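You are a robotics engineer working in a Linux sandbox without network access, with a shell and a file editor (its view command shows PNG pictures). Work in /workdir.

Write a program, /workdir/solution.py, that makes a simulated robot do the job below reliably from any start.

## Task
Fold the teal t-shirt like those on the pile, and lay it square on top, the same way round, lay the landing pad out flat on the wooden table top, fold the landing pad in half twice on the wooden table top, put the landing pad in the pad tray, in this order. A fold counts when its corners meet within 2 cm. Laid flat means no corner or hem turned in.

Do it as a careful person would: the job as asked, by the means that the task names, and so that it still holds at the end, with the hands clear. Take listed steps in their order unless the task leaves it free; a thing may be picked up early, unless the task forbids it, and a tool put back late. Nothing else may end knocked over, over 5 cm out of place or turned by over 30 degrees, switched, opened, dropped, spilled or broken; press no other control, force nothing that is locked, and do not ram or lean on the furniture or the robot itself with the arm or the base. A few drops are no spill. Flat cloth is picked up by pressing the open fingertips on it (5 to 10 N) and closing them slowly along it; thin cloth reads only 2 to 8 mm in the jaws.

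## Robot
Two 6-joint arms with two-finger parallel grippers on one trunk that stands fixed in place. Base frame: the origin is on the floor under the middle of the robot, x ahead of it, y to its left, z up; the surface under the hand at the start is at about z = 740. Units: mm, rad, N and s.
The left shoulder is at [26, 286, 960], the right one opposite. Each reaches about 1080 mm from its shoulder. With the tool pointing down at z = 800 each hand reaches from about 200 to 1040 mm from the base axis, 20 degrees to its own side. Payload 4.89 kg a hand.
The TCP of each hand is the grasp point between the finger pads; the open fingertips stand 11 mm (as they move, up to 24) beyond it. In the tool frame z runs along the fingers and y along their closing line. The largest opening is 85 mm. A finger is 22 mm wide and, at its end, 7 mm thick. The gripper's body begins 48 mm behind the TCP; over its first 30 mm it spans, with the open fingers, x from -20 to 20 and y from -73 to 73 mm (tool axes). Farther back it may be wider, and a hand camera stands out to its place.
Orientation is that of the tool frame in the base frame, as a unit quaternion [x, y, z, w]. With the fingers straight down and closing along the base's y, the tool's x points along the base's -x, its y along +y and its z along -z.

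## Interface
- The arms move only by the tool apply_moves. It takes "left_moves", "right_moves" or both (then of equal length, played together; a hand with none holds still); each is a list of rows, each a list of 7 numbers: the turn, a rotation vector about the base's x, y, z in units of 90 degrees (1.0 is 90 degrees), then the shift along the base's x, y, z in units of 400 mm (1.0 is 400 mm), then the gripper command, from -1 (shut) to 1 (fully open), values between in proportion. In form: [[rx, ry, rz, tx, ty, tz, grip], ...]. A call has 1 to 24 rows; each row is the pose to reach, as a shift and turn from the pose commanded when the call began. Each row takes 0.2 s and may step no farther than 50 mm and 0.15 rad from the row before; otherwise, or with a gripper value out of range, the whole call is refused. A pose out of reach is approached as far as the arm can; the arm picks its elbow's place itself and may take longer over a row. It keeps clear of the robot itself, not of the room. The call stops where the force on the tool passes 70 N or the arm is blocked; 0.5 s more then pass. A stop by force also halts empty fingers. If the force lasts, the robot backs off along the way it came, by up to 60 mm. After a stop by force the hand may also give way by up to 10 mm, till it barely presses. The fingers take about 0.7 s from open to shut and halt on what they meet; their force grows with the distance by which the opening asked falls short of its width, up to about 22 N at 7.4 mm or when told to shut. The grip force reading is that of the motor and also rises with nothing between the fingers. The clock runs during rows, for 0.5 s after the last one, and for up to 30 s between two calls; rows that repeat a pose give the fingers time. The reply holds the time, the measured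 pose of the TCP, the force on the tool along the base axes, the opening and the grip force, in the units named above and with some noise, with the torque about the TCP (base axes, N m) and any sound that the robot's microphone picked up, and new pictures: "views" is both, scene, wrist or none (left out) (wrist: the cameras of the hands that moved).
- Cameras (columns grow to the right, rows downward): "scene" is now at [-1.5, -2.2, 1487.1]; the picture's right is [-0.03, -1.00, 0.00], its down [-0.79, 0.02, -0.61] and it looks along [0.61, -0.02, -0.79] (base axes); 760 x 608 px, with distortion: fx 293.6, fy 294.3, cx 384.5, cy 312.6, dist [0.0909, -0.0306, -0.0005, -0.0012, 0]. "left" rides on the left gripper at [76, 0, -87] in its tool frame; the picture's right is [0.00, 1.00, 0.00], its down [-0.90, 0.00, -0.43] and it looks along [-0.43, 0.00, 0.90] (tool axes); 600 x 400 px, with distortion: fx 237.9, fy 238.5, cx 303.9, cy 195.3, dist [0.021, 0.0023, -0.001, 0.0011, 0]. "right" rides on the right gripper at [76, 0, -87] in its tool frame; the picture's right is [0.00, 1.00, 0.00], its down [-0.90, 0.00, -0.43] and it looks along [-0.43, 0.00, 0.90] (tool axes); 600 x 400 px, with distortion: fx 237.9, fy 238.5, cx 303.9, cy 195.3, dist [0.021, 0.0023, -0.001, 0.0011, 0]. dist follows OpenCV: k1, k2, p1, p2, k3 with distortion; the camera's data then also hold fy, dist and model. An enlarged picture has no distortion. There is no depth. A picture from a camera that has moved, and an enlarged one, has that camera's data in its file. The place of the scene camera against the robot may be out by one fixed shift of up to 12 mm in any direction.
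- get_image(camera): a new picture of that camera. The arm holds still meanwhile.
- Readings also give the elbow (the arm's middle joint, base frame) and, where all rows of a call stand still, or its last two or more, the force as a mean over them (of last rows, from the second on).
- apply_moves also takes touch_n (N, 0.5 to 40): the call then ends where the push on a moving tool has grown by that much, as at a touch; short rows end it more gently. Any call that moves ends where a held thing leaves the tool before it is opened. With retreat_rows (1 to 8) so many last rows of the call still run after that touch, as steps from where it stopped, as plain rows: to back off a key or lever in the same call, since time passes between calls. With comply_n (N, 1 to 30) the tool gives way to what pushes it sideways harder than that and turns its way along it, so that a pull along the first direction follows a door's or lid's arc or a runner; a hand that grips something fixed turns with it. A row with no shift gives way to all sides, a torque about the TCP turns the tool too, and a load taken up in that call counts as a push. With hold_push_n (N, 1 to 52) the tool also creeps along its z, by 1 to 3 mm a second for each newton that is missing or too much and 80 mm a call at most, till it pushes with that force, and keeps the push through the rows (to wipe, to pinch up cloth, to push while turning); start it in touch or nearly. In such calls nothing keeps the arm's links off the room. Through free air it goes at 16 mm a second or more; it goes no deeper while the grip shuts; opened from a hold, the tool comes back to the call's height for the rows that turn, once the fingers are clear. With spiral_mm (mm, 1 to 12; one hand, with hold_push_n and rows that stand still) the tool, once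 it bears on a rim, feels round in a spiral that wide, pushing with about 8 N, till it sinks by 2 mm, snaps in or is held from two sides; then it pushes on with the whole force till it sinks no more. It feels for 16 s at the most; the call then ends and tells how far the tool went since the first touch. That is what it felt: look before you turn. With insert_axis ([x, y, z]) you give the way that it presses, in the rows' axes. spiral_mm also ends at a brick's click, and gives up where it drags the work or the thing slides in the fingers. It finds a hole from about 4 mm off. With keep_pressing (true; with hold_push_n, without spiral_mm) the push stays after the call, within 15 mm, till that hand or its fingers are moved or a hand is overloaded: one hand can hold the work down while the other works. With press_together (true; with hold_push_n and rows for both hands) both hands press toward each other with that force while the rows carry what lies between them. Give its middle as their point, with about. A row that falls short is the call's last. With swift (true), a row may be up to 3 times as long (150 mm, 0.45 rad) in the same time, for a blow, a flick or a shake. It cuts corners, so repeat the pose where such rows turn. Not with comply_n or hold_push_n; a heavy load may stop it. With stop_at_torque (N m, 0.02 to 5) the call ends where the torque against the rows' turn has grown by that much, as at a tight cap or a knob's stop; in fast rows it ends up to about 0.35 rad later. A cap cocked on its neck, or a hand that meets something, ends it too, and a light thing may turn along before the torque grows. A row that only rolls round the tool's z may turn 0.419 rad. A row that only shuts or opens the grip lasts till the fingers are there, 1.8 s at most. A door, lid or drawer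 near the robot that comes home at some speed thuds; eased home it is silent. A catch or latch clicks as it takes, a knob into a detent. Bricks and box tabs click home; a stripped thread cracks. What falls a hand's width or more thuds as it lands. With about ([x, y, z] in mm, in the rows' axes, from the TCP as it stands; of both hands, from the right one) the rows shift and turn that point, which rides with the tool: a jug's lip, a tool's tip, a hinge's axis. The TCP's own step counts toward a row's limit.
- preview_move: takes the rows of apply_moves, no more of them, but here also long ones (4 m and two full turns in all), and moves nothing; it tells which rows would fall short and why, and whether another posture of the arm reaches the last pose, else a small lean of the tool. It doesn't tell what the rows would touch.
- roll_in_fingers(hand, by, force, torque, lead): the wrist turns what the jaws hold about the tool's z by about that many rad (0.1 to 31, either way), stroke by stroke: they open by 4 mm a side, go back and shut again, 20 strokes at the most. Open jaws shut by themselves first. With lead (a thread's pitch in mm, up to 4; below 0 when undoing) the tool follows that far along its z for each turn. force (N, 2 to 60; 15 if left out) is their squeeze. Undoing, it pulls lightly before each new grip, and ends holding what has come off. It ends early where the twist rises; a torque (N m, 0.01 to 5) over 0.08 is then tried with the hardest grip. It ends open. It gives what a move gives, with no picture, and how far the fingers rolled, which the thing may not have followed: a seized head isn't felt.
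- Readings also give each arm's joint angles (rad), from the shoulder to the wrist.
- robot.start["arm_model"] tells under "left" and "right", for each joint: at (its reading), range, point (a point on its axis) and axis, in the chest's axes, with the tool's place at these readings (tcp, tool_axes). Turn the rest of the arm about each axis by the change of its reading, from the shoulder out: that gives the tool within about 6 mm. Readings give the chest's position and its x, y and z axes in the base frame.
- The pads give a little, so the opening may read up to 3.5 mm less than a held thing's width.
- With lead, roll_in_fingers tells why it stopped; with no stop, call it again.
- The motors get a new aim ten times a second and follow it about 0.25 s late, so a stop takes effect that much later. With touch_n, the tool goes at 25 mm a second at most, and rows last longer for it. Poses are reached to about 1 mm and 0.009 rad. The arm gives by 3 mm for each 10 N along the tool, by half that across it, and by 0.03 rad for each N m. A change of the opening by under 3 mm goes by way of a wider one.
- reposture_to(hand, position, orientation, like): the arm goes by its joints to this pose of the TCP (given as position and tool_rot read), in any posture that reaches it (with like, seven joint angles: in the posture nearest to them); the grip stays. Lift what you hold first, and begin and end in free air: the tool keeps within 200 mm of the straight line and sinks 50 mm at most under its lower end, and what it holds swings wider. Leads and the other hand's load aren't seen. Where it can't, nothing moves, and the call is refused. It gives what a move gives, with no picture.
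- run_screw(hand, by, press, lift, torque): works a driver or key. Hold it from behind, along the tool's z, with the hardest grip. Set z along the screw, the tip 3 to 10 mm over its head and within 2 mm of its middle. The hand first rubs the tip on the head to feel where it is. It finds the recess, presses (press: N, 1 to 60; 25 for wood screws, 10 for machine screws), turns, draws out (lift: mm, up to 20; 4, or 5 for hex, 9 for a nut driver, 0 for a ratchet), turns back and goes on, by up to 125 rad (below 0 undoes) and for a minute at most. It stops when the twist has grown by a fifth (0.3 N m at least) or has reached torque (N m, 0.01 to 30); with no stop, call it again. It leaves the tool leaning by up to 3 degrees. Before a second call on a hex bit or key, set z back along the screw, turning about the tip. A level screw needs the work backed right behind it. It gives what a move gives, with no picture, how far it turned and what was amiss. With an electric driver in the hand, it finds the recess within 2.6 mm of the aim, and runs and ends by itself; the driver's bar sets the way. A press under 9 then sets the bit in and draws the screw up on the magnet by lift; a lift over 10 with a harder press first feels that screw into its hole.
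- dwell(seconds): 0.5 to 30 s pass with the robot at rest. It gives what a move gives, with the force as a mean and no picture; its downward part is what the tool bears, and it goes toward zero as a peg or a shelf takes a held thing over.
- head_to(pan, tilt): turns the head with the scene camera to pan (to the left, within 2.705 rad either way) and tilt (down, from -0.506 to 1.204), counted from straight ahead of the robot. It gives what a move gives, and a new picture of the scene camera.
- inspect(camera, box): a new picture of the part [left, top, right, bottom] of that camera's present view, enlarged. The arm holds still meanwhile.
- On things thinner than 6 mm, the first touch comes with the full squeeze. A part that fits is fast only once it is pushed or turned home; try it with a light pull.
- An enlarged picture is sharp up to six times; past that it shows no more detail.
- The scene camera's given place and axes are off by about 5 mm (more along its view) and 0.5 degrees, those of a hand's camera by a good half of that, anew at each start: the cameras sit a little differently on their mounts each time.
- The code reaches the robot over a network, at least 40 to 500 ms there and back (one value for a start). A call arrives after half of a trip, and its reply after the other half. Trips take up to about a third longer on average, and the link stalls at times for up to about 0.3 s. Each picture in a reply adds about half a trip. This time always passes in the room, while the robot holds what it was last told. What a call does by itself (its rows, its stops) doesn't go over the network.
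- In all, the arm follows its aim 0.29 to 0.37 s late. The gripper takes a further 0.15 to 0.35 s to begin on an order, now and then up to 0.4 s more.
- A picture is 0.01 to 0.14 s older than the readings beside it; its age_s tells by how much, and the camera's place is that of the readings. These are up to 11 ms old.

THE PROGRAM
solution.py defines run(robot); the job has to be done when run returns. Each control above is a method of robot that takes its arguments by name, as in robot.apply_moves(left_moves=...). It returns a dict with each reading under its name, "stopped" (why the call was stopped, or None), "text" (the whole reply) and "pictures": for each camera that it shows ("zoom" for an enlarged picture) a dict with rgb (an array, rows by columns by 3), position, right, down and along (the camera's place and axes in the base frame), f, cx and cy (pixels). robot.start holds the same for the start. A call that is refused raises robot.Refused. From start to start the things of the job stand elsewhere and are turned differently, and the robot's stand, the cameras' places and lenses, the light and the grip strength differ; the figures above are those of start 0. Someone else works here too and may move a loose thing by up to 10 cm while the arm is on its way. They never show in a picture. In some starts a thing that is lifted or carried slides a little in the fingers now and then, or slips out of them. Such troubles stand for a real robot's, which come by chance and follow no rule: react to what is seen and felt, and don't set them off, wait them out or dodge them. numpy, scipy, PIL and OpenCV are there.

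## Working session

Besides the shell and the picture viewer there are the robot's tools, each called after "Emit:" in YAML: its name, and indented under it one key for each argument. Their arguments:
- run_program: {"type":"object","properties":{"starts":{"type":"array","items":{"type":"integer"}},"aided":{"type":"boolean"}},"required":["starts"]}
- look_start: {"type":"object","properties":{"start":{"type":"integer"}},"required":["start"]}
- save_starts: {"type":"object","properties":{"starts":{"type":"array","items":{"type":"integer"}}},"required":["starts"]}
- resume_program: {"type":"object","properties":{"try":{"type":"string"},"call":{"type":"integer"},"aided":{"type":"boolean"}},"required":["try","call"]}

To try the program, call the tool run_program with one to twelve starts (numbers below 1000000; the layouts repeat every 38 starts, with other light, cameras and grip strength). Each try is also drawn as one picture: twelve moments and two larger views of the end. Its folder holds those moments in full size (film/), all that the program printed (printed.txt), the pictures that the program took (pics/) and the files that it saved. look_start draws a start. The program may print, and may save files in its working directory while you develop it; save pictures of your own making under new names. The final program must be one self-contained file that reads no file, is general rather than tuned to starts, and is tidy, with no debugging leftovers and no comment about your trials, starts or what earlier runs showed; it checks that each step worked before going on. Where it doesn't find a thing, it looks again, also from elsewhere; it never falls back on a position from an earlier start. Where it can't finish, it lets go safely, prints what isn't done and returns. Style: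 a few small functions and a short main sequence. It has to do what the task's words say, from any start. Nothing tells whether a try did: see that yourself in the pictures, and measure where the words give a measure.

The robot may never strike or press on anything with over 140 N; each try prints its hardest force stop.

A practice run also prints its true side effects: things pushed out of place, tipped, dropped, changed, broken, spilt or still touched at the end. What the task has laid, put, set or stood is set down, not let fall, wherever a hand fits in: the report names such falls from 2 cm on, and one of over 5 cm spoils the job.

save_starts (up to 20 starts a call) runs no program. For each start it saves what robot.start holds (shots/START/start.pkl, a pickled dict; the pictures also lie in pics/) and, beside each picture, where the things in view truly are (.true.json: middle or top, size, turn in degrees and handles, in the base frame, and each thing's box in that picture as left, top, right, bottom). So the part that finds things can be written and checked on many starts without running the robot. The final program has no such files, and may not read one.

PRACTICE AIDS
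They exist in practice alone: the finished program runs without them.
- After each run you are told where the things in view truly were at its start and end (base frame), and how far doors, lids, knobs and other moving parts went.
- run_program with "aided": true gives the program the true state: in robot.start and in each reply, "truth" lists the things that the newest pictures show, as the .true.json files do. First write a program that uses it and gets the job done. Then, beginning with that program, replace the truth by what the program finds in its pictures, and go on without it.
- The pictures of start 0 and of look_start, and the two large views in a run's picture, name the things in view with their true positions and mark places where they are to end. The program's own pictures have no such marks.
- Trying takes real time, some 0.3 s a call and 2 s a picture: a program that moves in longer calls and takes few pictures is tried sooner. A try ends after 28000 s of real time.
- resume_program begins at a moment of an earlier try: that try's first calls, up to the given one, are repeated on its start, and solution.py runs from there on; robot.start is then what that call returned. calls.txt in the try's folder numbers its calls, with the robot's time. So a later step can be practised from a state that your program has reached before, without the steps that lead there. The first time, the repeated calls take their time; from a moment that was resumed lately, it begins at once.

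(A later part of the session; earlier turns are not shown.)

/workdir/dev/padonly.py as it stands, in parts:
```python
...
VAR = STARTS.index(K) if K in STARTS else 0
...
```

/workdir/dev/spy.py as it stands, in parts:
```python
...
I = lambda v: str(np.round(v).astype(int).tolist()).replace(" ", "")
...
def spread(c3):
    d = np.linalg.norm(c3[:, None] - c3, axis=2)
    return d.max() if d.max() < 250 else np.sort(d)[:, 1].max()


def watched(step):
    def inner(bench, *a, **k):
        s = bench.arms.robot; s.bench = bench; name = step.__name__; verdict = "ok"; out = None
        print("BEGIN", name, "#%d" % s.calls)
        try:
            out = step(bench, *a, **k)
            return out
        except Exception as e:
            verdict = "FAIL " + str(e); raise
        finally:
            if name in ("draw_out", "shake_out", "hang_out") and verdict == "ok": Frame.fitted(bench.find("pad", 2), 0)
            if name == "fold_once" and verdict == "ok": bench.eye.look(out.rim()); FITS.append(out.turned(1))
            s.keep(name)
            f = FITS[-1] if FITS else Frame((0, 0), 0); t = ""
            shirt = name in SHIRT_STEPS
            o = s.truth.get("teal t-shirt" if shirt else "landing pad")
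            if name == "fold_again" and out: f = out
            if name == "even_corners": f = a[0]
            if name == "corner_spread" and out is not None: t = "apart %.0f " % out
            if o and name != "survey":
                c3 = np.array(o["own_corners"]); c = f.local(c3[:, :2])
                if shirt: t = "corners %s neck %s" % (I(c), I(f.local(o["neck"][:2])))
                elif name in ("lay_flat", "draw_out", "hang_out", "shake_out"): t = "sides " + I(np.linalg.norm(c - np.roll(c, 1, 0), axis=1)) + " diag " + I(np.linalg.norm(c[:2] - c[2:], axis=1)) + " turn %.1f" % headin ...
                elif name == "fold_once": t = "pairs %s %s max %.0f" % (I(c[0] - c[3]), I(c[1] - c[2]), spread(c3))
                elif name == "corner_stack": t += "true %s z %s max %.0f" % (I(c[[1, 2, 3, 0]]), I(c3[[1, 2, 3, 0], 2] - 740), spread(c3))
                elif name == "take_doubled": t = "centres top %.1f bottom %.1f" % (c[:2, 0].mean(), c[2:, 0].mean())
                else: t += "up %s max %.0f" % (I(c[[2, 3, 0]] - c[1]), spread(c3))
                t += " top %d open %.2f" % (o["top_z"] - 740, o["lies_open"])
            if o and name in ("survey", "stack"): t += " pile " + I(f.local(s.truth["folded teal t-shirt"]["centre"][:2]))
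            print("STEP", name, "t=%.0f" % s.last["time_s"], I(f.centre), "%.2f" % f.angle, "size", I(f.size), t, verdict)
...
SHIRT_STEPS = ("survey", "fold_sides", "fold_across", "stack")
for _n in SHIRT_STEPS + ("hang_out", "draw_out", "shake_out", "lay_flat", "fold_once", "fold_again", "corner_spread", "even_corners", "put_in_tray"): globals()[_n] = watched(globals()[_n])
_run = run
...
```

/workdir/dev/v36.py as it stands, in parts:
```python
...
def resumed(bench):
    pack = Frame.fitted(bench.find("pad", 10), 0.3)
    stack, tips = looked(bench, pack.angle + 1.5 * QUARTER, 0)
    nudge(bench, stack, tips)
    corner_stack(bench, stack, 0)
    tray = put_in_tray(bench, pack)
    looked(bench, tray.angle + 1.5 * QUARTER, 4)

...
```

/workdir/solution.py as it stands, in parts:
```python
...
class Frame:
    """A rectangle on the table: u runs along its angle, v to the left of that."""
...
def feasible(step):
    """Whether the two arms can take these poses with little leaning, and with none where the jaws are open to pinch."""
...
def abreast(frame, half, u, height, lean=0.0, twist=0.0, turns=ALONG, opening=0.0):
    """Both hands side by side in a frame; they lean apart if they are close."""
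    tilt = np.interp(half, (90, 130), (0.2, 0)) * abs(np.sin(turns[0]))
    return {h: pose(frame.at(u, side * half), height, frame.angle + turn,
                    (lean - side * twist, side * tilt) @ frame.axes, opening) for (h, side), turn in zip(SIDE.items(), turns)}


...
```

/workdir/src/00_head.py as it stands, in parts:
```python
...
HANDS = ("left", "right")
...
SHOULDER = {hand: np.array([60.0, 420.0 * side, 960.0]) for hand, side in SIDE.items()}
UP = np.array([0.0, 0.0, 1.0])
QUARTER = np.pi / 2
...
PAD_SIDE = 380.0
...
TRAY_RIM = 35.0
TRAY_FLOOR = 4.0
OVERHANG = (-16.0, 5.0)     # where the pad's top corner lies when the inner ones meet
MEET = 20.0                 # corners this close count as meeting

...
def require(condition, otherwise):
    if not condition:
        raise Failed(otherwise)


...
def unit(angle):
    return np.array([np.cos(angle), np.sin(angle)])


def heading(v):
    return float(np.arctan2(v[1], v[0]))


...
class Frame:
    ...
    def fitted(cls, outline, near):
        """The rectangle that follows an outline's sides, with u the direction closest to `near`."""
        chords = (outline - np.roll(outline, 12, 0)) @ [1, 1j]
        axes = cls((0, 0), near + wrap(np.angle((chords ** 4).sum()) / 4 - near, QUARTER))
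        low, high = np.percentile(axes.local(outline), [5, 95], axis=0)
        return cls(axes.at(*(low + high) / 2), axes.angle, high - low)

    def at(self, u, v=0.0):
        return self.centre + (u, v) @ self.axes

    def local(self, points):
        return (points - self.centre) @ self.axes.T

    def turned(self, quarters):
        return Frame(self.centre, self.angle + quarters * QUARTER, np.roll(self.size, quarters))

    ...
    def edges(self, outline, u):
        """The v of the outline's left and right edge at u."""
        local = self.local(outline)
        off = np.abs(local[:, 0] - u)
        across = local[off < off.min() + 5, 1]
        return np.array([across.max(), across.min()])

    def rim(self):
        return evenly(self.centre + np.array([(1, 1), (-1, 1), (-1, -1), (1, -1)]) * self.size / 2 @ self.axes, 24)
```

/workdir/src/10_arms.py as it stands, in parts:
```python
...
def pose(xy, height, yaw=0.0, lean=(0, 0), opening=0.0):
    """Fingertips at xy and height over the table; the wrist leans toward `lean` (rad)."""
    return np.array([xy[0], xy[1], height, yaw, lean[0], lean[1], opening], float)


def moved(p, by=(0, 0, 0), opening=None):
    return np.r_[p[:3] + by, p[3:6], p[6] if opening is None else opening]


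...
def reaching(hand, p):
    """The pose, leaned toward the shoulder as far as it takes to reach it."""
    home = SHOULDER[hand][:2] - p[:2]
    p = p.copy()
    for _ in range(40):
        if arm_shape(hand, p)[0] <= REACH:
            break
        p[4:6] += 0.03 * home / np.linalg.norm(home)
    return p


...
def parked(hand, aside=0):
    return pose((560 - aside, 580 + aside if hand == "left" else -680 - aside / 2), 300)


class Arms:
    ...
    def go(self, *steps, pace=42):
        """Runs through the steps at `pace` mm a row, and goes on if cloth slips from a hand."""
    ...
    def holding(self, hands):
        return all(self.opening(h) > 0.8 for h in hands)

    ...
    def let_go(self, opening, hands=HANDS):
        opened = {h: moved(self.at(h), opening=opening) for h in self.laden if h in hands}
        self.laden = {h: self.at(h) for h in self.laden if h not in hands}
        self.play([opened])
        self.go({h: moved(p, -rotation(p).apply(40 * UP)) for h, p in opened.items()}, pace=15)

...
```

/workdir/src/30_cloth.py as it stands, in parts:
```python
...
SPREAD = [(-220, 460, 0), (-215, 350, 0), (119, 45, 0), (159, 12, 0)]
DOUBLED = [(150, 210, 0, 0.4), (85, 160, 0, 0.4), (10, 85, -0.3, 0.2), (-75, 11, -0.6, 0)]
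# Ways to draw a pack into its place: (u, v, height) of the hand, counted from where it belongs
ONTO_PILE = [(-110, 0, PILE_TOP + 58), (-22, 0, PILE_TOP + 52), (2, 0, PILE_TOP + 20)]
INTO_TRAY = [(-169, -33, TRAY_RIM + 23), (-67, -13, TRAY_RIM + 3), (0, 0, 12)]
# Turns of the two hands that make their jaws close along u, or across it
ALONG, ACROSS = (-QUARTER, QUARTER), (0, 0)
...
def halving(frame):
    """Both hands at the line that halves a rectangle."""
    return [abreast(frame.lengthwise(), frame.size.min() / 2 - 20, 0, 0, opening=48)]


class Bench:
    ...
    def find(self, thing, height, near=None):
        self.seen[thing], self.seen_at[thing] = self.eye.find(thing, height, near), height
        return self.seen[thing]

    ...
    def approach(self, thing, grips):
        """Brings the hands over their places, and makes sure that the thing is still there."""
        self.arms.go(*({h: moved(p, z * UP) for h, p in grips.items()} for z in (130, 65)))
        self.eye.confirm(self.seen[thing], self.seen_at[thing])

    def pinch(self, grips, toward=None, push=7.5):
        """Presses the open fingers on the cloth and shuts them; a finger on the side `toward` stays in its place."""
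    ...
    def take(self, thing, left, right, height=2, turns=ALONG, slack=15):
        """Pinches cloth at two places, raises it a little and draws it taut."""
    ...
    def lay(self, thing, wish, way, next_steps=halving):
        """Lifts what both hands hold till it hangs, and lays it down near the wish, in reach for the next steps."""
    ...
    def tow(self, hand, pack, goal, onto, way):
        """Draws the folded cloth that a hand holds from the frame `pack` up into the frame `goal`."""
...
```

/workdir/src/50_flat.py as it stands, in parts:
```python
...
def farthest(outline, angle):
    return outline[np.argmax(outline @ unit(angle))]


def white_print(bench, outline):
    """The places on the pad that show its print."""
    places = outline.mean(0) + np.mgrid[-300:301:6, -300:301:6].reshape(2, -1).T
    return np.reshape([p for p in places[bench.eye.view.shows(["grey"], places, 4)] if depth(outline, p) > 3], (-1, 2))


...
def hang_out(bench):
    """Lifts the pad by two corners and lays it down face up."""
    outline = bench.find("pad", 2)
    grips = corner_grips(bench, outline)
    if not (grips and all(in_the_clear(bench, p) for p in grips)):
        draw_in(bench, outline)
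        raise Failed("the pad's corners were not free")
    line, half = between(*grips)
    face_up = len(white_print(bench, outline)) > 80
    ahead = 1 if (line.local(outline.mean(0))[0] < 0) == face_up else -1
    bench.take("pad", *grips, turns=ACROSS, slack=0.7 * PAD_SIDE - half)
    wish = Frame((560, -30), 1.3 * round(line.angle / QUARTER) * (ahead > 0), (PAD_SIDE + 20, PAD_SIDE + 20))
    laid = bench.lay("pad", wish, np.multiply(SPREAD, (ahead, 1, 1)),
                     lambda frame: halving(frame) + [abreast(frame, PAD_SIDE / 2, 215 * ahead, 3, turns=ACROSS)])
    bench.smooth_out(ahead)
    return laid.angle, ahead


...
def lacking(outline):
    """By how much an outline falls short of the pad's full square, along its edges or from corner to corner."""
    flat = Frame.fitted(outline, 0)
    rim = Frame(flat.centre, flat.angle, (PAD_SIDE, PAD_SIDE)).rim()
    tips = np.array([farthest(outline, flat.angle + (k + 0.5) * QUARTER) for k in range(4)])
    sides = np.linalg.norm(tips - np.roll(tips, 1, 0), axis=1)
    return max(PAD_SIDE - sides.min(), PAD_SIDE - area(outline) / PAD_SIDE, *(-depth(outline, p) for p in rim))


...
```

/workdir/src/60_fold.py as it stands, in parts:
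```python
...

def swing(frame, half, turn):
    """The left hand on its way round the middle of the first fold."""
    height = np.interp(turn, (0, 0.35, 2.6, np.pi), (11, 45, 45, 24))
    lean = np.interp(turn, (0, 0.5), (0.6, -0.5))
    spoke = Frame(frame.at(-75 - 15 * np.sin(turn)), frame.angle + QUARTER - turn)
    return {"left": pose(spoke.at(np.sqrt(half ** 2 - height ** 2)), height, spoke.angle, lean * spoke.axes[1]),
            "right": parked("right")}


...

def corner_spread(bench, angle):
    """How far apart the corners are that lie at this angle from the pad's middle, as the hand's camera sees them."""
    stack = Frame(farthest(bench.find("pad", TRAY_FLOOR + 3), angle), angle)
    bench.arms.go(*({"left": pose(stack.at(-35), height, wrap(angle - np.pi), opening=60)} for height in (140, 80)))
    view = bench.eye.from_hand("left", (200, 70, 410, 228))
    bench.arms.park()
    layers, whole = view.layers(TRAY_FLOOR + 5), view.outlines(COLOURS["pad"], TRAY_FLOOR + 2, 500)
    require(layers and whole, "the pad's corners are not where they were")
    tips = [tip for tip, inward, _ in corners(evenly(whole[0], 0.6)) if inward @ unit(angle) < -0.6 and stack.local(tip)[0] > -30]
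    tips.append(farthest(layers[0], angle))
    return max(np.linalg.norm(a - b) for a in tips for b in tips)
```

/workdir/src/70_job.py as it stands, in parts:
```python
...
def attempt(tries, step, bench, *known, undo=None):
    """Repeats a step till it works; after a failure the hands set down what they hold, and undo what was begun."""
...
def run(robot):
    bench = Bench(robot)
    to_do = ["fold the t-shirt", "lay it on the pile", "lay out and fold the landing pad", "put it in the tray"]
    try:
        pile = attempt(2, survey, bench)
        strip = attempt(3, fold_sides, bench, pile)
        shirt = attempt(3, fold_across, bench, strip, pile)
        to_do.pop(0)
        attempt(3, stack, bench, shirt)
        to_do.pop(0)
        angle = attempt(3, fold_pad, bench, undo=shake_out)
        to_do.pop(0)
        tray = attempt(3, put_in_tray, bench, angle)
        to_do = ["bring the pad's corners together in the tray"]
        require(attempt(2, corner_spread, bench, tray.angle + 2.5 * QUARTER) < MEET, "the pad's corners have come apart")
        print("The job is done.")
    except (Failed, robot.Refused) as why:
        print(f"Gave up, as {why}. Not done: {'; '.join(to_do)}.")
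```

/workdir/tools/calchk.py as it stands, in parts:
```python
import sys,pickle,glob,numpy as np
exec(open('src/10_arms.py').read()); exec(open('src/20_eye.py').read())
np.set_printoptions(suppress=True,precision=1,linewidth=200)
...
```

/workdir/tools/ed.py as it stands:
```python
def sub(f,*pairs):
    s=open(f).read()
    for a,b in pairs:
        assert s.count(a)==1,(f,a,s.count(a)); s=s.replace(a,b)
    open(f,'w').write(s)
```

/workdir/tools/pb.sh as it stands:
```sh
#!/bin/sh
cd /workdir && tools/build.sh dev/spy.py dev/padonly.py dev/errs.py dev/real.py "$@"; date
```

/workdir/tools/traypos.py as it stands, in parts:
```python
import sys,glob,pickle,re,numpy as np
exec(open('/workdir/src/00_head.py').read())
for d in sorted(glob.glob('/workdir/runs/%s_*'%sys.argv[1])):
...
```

View /workdir/my/m.png

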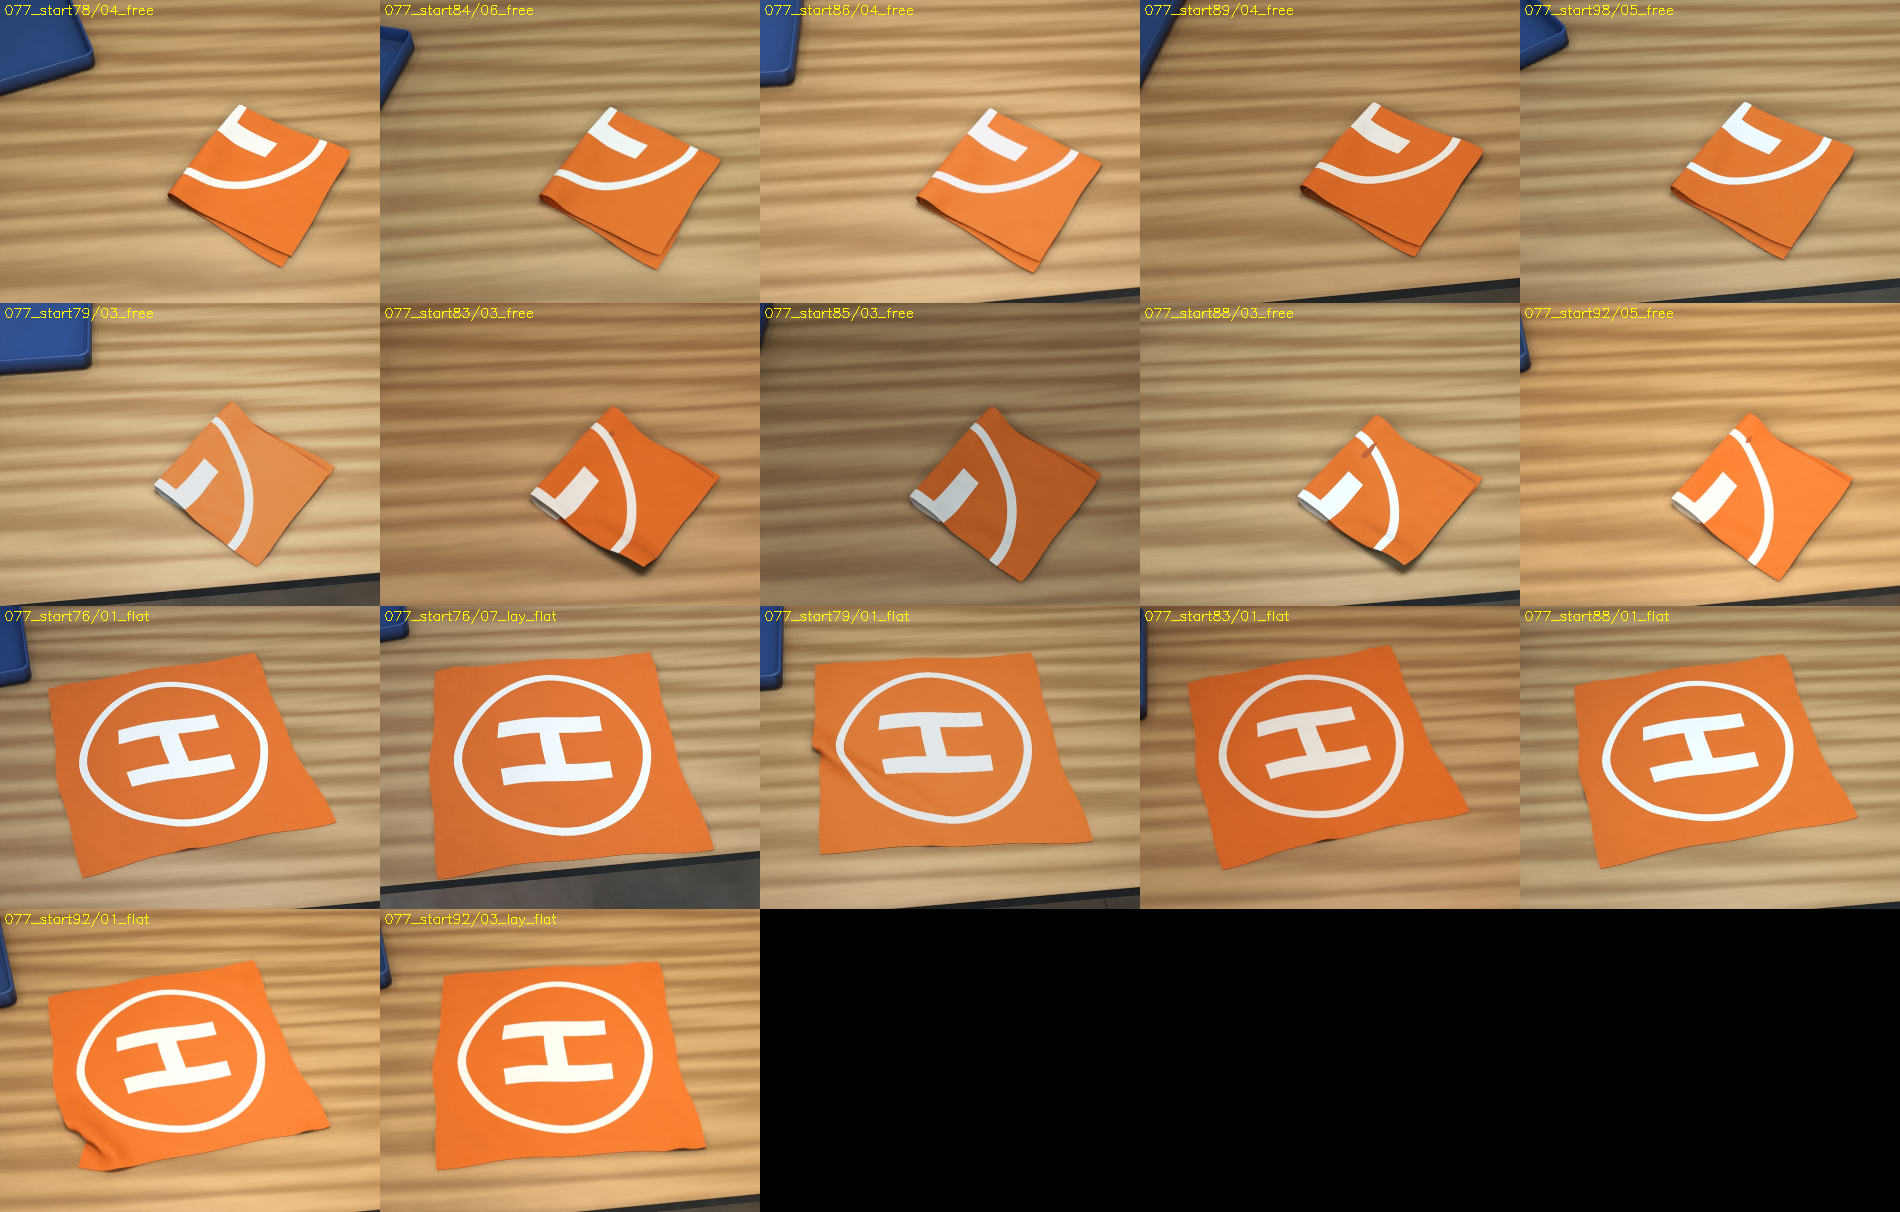

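```bash
cd /workdir && cat > /tmp/t.py <<'E'
import sys,json,glob; sys.path.insert(0,'/workdir')
from solution import *
for ang in (-1.9,-1.75,-1.57,-1.4):
    print(ang)
    for x in range(440,740,40):
        print(x,''.join('.o#'[int(feasible(abreast(Frame((x,y),ang),173,0,0,opening=48)))+int(feasible(abreast(Frame((x,y),ang),173,0,0)))] for y in range(-420,300,30)))
fs=sorted(glob.glob('/workdir/shots/*/pics/*scene*.true.json'),key=lambda f:int(f.split('/')[3]))
for f in fs:
    t=json.load(open(f)); t=t if isinstance(t,list) else t['things']
    d={o['name'][:6]:np.round(o.get('top',o.get('centre'))[:2]).astype(int).tolist() for o in t}
    print(f.split('/')[3],d.get('wooden'),d.get('pad tr'),end=' | ')
E
python3 /tmp/t.py; grep -h "STEP lay_flat" runs/06[5-8]_*/log.txt runs/07[01]_*/log.txt | awk '{print $4,$5}' | tr '\n' ' '; cat src/40_shirt.py
```

```text
-1.9
440 ......##########........
480 ....ooo########.........
520 .....ooo#######.........
560 ......oooo####..........
600 ........ooo##...........
640 .........oooo...........
680 ...........o............
720 ........................
-1.75
440 .......############.....
480 .....o############......
520 ....oooo##########......
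560 ......ooo########.......
600 .......ooo#######.......
640 ........oooo#####.......
680 ..........oooo##........
720 ............oooo........
-1.57
440 ........#############...
480 .......##############...
520 ....ooo##############...
560 .....ooo#############...
600 ......oooo###########...
640 ........ooo#########....
680 .........ooooo######....
720 ...........ooooo####....
-1.4
440 .........###############
480 .......#################
520 .....o##################
560 ....ooo#################
600 .....ooo################
640 ......oooo##############
680 ........oooo############
720 ..........ooooo#########
0 [705, -300] [910, 336] | 1 [555, -250] [665, 365] | 2 [605, -150] [803, 288] | 3 [705, -150] [868, 253] | 4 [705, -300] [895, 173] | 5 [655, -250] [736, 277] | 6 [655, -100] [810, 490] | 7 [655, -200] [787, 396] | 8 [605, -250] [732, 375] | 9 [655, -200] [830, 377] | 10 [705, -100] [856, 327] | 11 [705, -250] [853, 333] | 12 [755, -200] [894, 444] | 13 [755, -150] [918, 357] | 14 [655, -100] [738, 490] | 15 [605, -200] [763, 272] | 16 [705, -200] [870, 402] | 17 [705, -250] [859, 388] | 18 [655, -200] [842, 227] | 19 [655, -200] [800, 388] | 20 [755, -150] [948, 284] | 21 [605, -150] [746, 440] | 22 [755, -250] [905, 350] | 23 [605, -250] [708, 386] | 24 [655, -200] [886, 439] | 25 [655, -150] [780, 345] | 26 [755, -150] [966, 351] | 27 [655, -150] [645, 509] | 28 [705, -200] [810, 267] | 29 [605, -200] [712, 305] | 30 [655, -300] [841, 175] | 31 [655, -200] [832, 359] | 32 [755, -150] [838, 427] | 33 [705, -100] [916, 462] | 34 [705, -150] [806, 406] | 35 [705, -150] [827, 379] | 36 [755, -250] [877, 304] | 37 [755, -300] [934, 226] | [597,-29] -0.03 [601,-23] -0.03 [598,-114] -0.03 [567,-62] 0.28 [657,-25] -0.03 [598,-128] -0.14 [667,-115] 0.01 [658,-60] 0.01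 [599,-116] -0.02 [629,-217] -0.15 [601,-32] -0.00 [658,-149] -0.02 [532,-130] -0.04 [626,-217] -0.14 [658,-35] 0.01 [527,-39] -0.02 [599,-120] -0.01 [627,-175] 0.15 [529,-116] 0.02 [567,-65] 0.29 [600,-22] -0.02 [662,-33] -0.00 [532,-119] -0.13 [657,-57] -0.02 [597,-114] -0.03 [599,-27] -0.02 [603,-120] -0.02 [658,-28] 0.00 [599,-36] -0.01 [599,-117] -0.02 [630,-174] 0.13 [600,-31] -0.02 [599,-22] -0.03 [663,-30] -0.01 [600,-116] -0.17 [657,-56] -0.02 [558,-127] -0.02 [599,-61] -0.01 [562,-123] -0.01 [658,-30] 0.00 [530,-35] 0.00 [596,-121] -0.01 [627,-171] 0.12 [601,-33] -0.00 [598,-29] -0.01 [660,-30] -0.02 [556,-156] -0.03 [656,-66] -0.00 [595,-124] -0.00 [598,-57] -0.02 [552,-61] -0.00 [603,-115] -0.02 [562,-133] 0.02 [598,-121] 0.00 [657,-34] 0.02 [653,-24] -0.01 [653,-32] 0.01 [599,-25] -0.01 [599,-117] -0.00 [599,-114] -0.01 [599,-114] -0.01 [630,-169] 0.12 [627,-213] -0.13 [528,-39] -0.01 [597,-152] -0.02 [622,-224] 0.02 [531,-43] -0.02 [598,-31] 0.01 [661,-31] -0.00 [656,-36] -0.00 [627,-36] 0.02 [599,-121] -0.17 [655,-60] -0.00 [651,-51] -0.01 [596,-46] -0.04 [599,-121] -0.01 [598,-115] -0.01 [628,-171] 0.13 [528,-33] -0.01 [604,-30] -0.03 [602,-27] -0.02 [600,-56] -0.02 [659,-28] -0.03 [661,-28] -0.01 [532,-42] -0.03 [653,-61] 0.00 # ---------------------------------------------------------------- the t-shirt

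def survey(bench):
    bench.eye.calibrate()
    bench.arms.park()
    wood = bench.eye.look().outlines(["wood"], 0)
    require(wood, "the table is nowhere to be seen")
    bench.table = hull(np.vstack(wood))
    bench.find("tray", TRAY_RIM - 10)
    bench.find("pad", 2)
    bench.find("t-shirt", 3)
    return find_pile(bench, PILE_TOP - 8)


def find_pile(bench, height):
    """The frame of what tops the pile, as the right hand's camera sees it from above."""
    def seen_from(place):
        bench.arms.go({"right": pose(place + (25, 0), 290, 0, (0.1, 0), 85)})
        patches = bench.eye.from_hand("right").outlines(COLOURS["t-shirt"], height)
        return [o for o in patches if "t-shirt" not in bench.seen or depth(bench.seen["t-shirt"], o.mean(0)) < -40]
    for place in np.array([(520, -650), (600, -400), (650, -100)]):
        for rough in seen_from(place):
            for outline in seen_from(rough.mean(0)):
                if depth(outline, rough.mean(0)) > 0:
                    bench.seen["pile"] = outline
                    return Frame.fitted(outline, 0)
    raise Failed("the pile is nowhere to be seen")


def fold_sides(bench, pile):
    """Lifts the shirt by its left fold line and lays it down with both sides underneath."""
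    outline = bench.find("t-shirt", 3)
    shirt = Frame.fitted(outline, pile.angle)
    require(shirt.size.min() > 1.7 * pile.size[0], "the shirt does not lie spread out")
    hem = -shirt.size[0] / 2
    line = shirt.edges(outline, hem + 100).mean() + 0.45 * pile.size[1]
    shoulder, hem = shirt.turned(-1).edges(outline, -line)
    bench.take("t-shirt", shirt.at(hem + 16, line), shirt.at(shoulder - 18, line), 4, (-QUARTER, -QUARTER))
    wish = Frame(shirt.at(30, -40), 0.87, (pile.size[1], shoulder - hem))
    laid = bench.lay("t-shirt", wish, SIDES_UNDER)
    bench.arms.let_go(26)
    strip = Frame.fitted(bench.find("t-shirt", 10, laid.centre), laid.angle - QUARTER)
    require(abs(strip.size[1] - pile.size[1]) < 45 and strip.size[0] > 1.7 * pile.size[0], "the shirt's sides are not folded")
    return strip


def fold_across(bench, strip, pile):
    """Lifts the strip by its middle and lays it beside the pile, the hem under the neck."""
    outline = bench.find("t-shirt", 10, strip.centre)
    strip = Frame.fitted(outline, strip.angle)
    require(strip.size[0] > 1.7 * pile.size[0], "the shirt does not lie at full length")
    left, right = strip.edges(outline, 0)
    bench.take("t-shirt", strip.at(0, left - 20), strip.at(0, right + 20), 8, slack=0)
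    laid = bench.lay("t-shirt", Frame(pile.at(0, 340), pile.angle, pile.size), HEM_UNDER)
    bench.arms.let_go(26)
    pack = Frame.fitted(bench.find("t-shirt", 16, laid.centre), laid.angle)
    require(np.abs(pack.size - pile.size).max() < 45, "the shirt is not folded across")
    return pack


def stack(bench, pack):
    outline = bench.find("t-shirt", 16, pack.centre)
    pack = Frame.fitted(outline, pack.angle)
    pile = find_pile(bench, PILE_TOP - 8)
    grip = {"right": pose(pack.at(0, pack.edges(outline, 0)[1] + 9), 7.5, pack.angle, -0.3 * pack.axes[1], 64)}
    bench.approach("t-shirt", grip)
    bench.pinch(grip, pack.centre)
    bench.tow("right", pack.turned(-1), pile.turned(-1), "pile", ONTO_PILE)
    del bench.seen["t-shirt"]
    bench.arms.park()
    top = find_pile(bench, PILE_TOP + 16)
    require(np.linalg.norm(top.centre - pile.centre) < 30 and (top.size < pile.size + 45).all(), "the shirt is not square on the pile")
```

```bash
cd /workdir && cat > /tmp/e.py <<'E'
exec(open('tools/ed.py').read())
sub('src/10_arms.py',('''    """The pose, leaned toward the shoulder as far as it takes to reach it."""
    home = SHOULDER[hand][:2] - p[:2]
    p = p.copy()
''','''    """The pose, leaned toward the shoulder as far as it takes to reach it; open jaws stay level if they can."""
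    home, across = unit(heading(SHOULDER[hand][:2] - p[:2])), unit(p[3])
    if p[6] and abs(home @ across) > 0.55:
        home = np.sign(home @ across) * across
    p = p.copy()
'''),("0.03 * home / np.linalg.norm(home)","0.03 * home"))
sub('src/00_head.py',("OVERHANG = (-16.0, 5.0)     # where the pad's top corner lies when the inner ones meet\n",""))
sub('src/30_cloth.py',("DOUBLED = [(150, 210, 0, 0.4), (85, 160, 0, 0.4), (10, 85, -0.3, 0.2), (-75, 11, -0.6, 0)]",
 "DOUBLED = [(-150, 210, 0, -0.4), (-85, 160, 0, -0.4), (-10, 85, 0.3, -0.2), (75, 11, 0.6, 0)]"),
 ("INTO_TRAY = [(-169, -33, TRAY_RIM + 23), (-67, -13, TRAY_RIM + 3), (0, 0, 12)]","INTO_TRAY = [(-169, 33, TRAY_RIM + 23), (-67, 13, TRAY_RIM + 3), (0, 0, 12)]"))
sub('src/50_flat.py',('''def white_print(''','''def four_tips(outline, angle):
    """The corners of a square that lies at this angle, anticlockwise from the one ahead and to the left."""
    return np.array([farthest(outline, angle + (k + 0.5) * QUARTER) for k in range(4)])


def white_print('''),
("    tips = np.array([farthest(outline, flat.angle + (k + 0.5) * QUARTER) for k in range(4)])\n","    tips = four_tips(outline, flat.angle)\n"),
("lambda frame: halving(frame) + [abreast(frame, PAD_SIDE / 2, 215 * ahead, 3, turns=ACROSS)])",
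 "lambda frame: [abreast(frame, PAD_SIDE / 2, 215 * ahead, 3, turns=ACROSS),\n                                    abreast(Frame(frame.at(40 * ahead), -QUARTER), PAD_SIDE / 2 - 17, 0, 0)])"))
s=open('src/60_fold.py').read()
a=s.index('def swing'); b=s.index('def corner_spread')
s=s[:a]+'''ROLL_END, ROLL_OUT, FOLD_SHIFT, TOW_V = 3.2, 12, 0, 55


def swing(frame, half, turn):
    """The left hand on its way round the middle of the first fold."""
    height = np.interp(turn, (0, 0.35, 2.6, np.pi), (11, 45, 45, 24))
    lean = np.interp(turn, (0, 0.5), (0.6, -0.5))
    spoke = Frame(frame.at(75 + 15 * np.sin(turn)), frame.angle - QUARTER + turn)
    radius = np.sqrt(half ** 2 - height ** 2) - 4 * np.sin(turn)
    return {"left": pose(spoke.at(-radius), height, spoke.angle, lean * spoke.axes[1]), "right": parked("right")}


def fold_once(bench):
    """Lifts the pad by the middles of its far and near edge and lays it down doubled; the left hand keeps hold."""
    outline = bench.find("pad", 2)
    flat = Frame.fitted(outline, -QUARTER)
    left, right = flat.edges(outline, 0)
    middles = flat.local(four_tips(outline, flat.angle))[:, 0].reshape(2, 2).mean(1) + FOLD_SHIFT
    bench.take("pad", flat.at(middles[0], left - 17), flat.at(middles[1], right + 17))
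    laid = bench.lay("pad", Frame((560, -30), -0.7, (PAD_SIDE / 2, PAD_SIDE)), DOUBLED,
                     lambda frame: [swing(frame, 175, turn) for turn in (1, 2, 3)])
    require(bench.arms.holding(HANDS), "the cloth slipped out")
    bench.arms.let_go(26, ["right"])
    bench.arms.go({"right": moved(bench.arms.at("right"), 100 * UP)}, {"right": parked("right")})
    return laid


def fold_again(bench, laid):
    """Leads the held end of the fold round to the other end, which rolls one half over onto the other."""
    half = laid.local(bench.arms.at("left")[:2])[1]
    bench.arms.go(*(swing(laid, half, turn) for turn in np.linspace(0, ROLL_END, 19)[1:]),
                  swing(laid, half + ROLL_OUT, ROLL_END), pace=20)
    bench.arms.let_go(26)
    pack = Frame.fitted(bench.find("pad", 10), laid.angle + QUARTER)
    require(np.abs(pack.size - PAD_SIDE / 2).max() < 28, "the folds came out askew")
    return pack


def fold_pad(bench):
    attempt(3, lay_flat, bench)
    return fold_again(bench, attempt(3, fold_once, bench)).angle


def put_in_tray(bench, angle):
    """Scoops the second fold up beside the closed corner and draws the pad over the tray's rim."""
    outline = bench.find("pad", 10)
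    pack = Frame.fitted(outline, angle)
    tray = Frame.fitted(bench.find("tray", TRAY_RIM - 15), 0.7)
    hold = Frame(pack.at(pack.turned(-1).edges(outline, TOW_V)[0] - 34, -TOW_V), pack.angle)
    grip = {"left": pose(hold.at(26), 8, hold.angle - QUARTER, opening=56)}
    bench.approach("pad", grip)
    bench.pinch(grip, hold.centre)
    bench.tow("left", hold, Frame(tray.at(82, 10 - TOW_V), tray.angle - 0.1), "tray", INTO_TRAY)
    require((np.abs(tray.local(bench.find("pad", 14))) < tray.size / 2 + 5).all(), "the pad is not inside the tray")
    return tray


'''+s[b:]
open('src/60_fold.py','w').write(s)
sub('src/70_job.py',("tray.angle + 2.5 * QUARTER","tray.angle + 1.5 * QUARTER"))
sub('dev/spy.py',('"even_corners", "put_in_tray")','"put_in_tray")'),
 ('t = "pairs %s %s max %.0f" % (I(c[0] - c[3]), I(c[1] - c[2]), spread(c3))','t = "pairs %s %s max %.0f" % (I((c[0] - c[1]) * (1, -1)), I((c[2] - c[3]) * (1, -1)), spread(c3))'),
 ('I(c[[2, 3, 0]] - c[1]), spread','I((c[[0, 3, 2]] - c[1]) * (1, -1)), spread'))
E
python3 /tmp/e.py && cat > dev/x.py <<'E'
BUDGET = 330
ROLL_OUT = (8, 14)[VAR % 2]
TW, FOLD_SHIFT = [(0.4, 0), (0.15, 0), (0.3, -4)][VAR // 2 % 3]
DOUBLED = np.multiply(DOUBLED, (1, 1, 1, TW / 0.4))
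def trial(bench):
    print("VAR", ROLL_OUT, TW, FOLD_SHIFT)
    angle = fold_pad(bench)
    corner_spread(bench, angle + 1.5 * QUARTER)
    tray = attempt(2, put_in_tray, bench, angle)
    corner_spread(bench, tray.angle + 1.5 * QUARTER)
E
tools/pb.sh dev/x.py
```

```text
1110 solution.py
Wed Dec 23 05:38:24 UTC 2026
```

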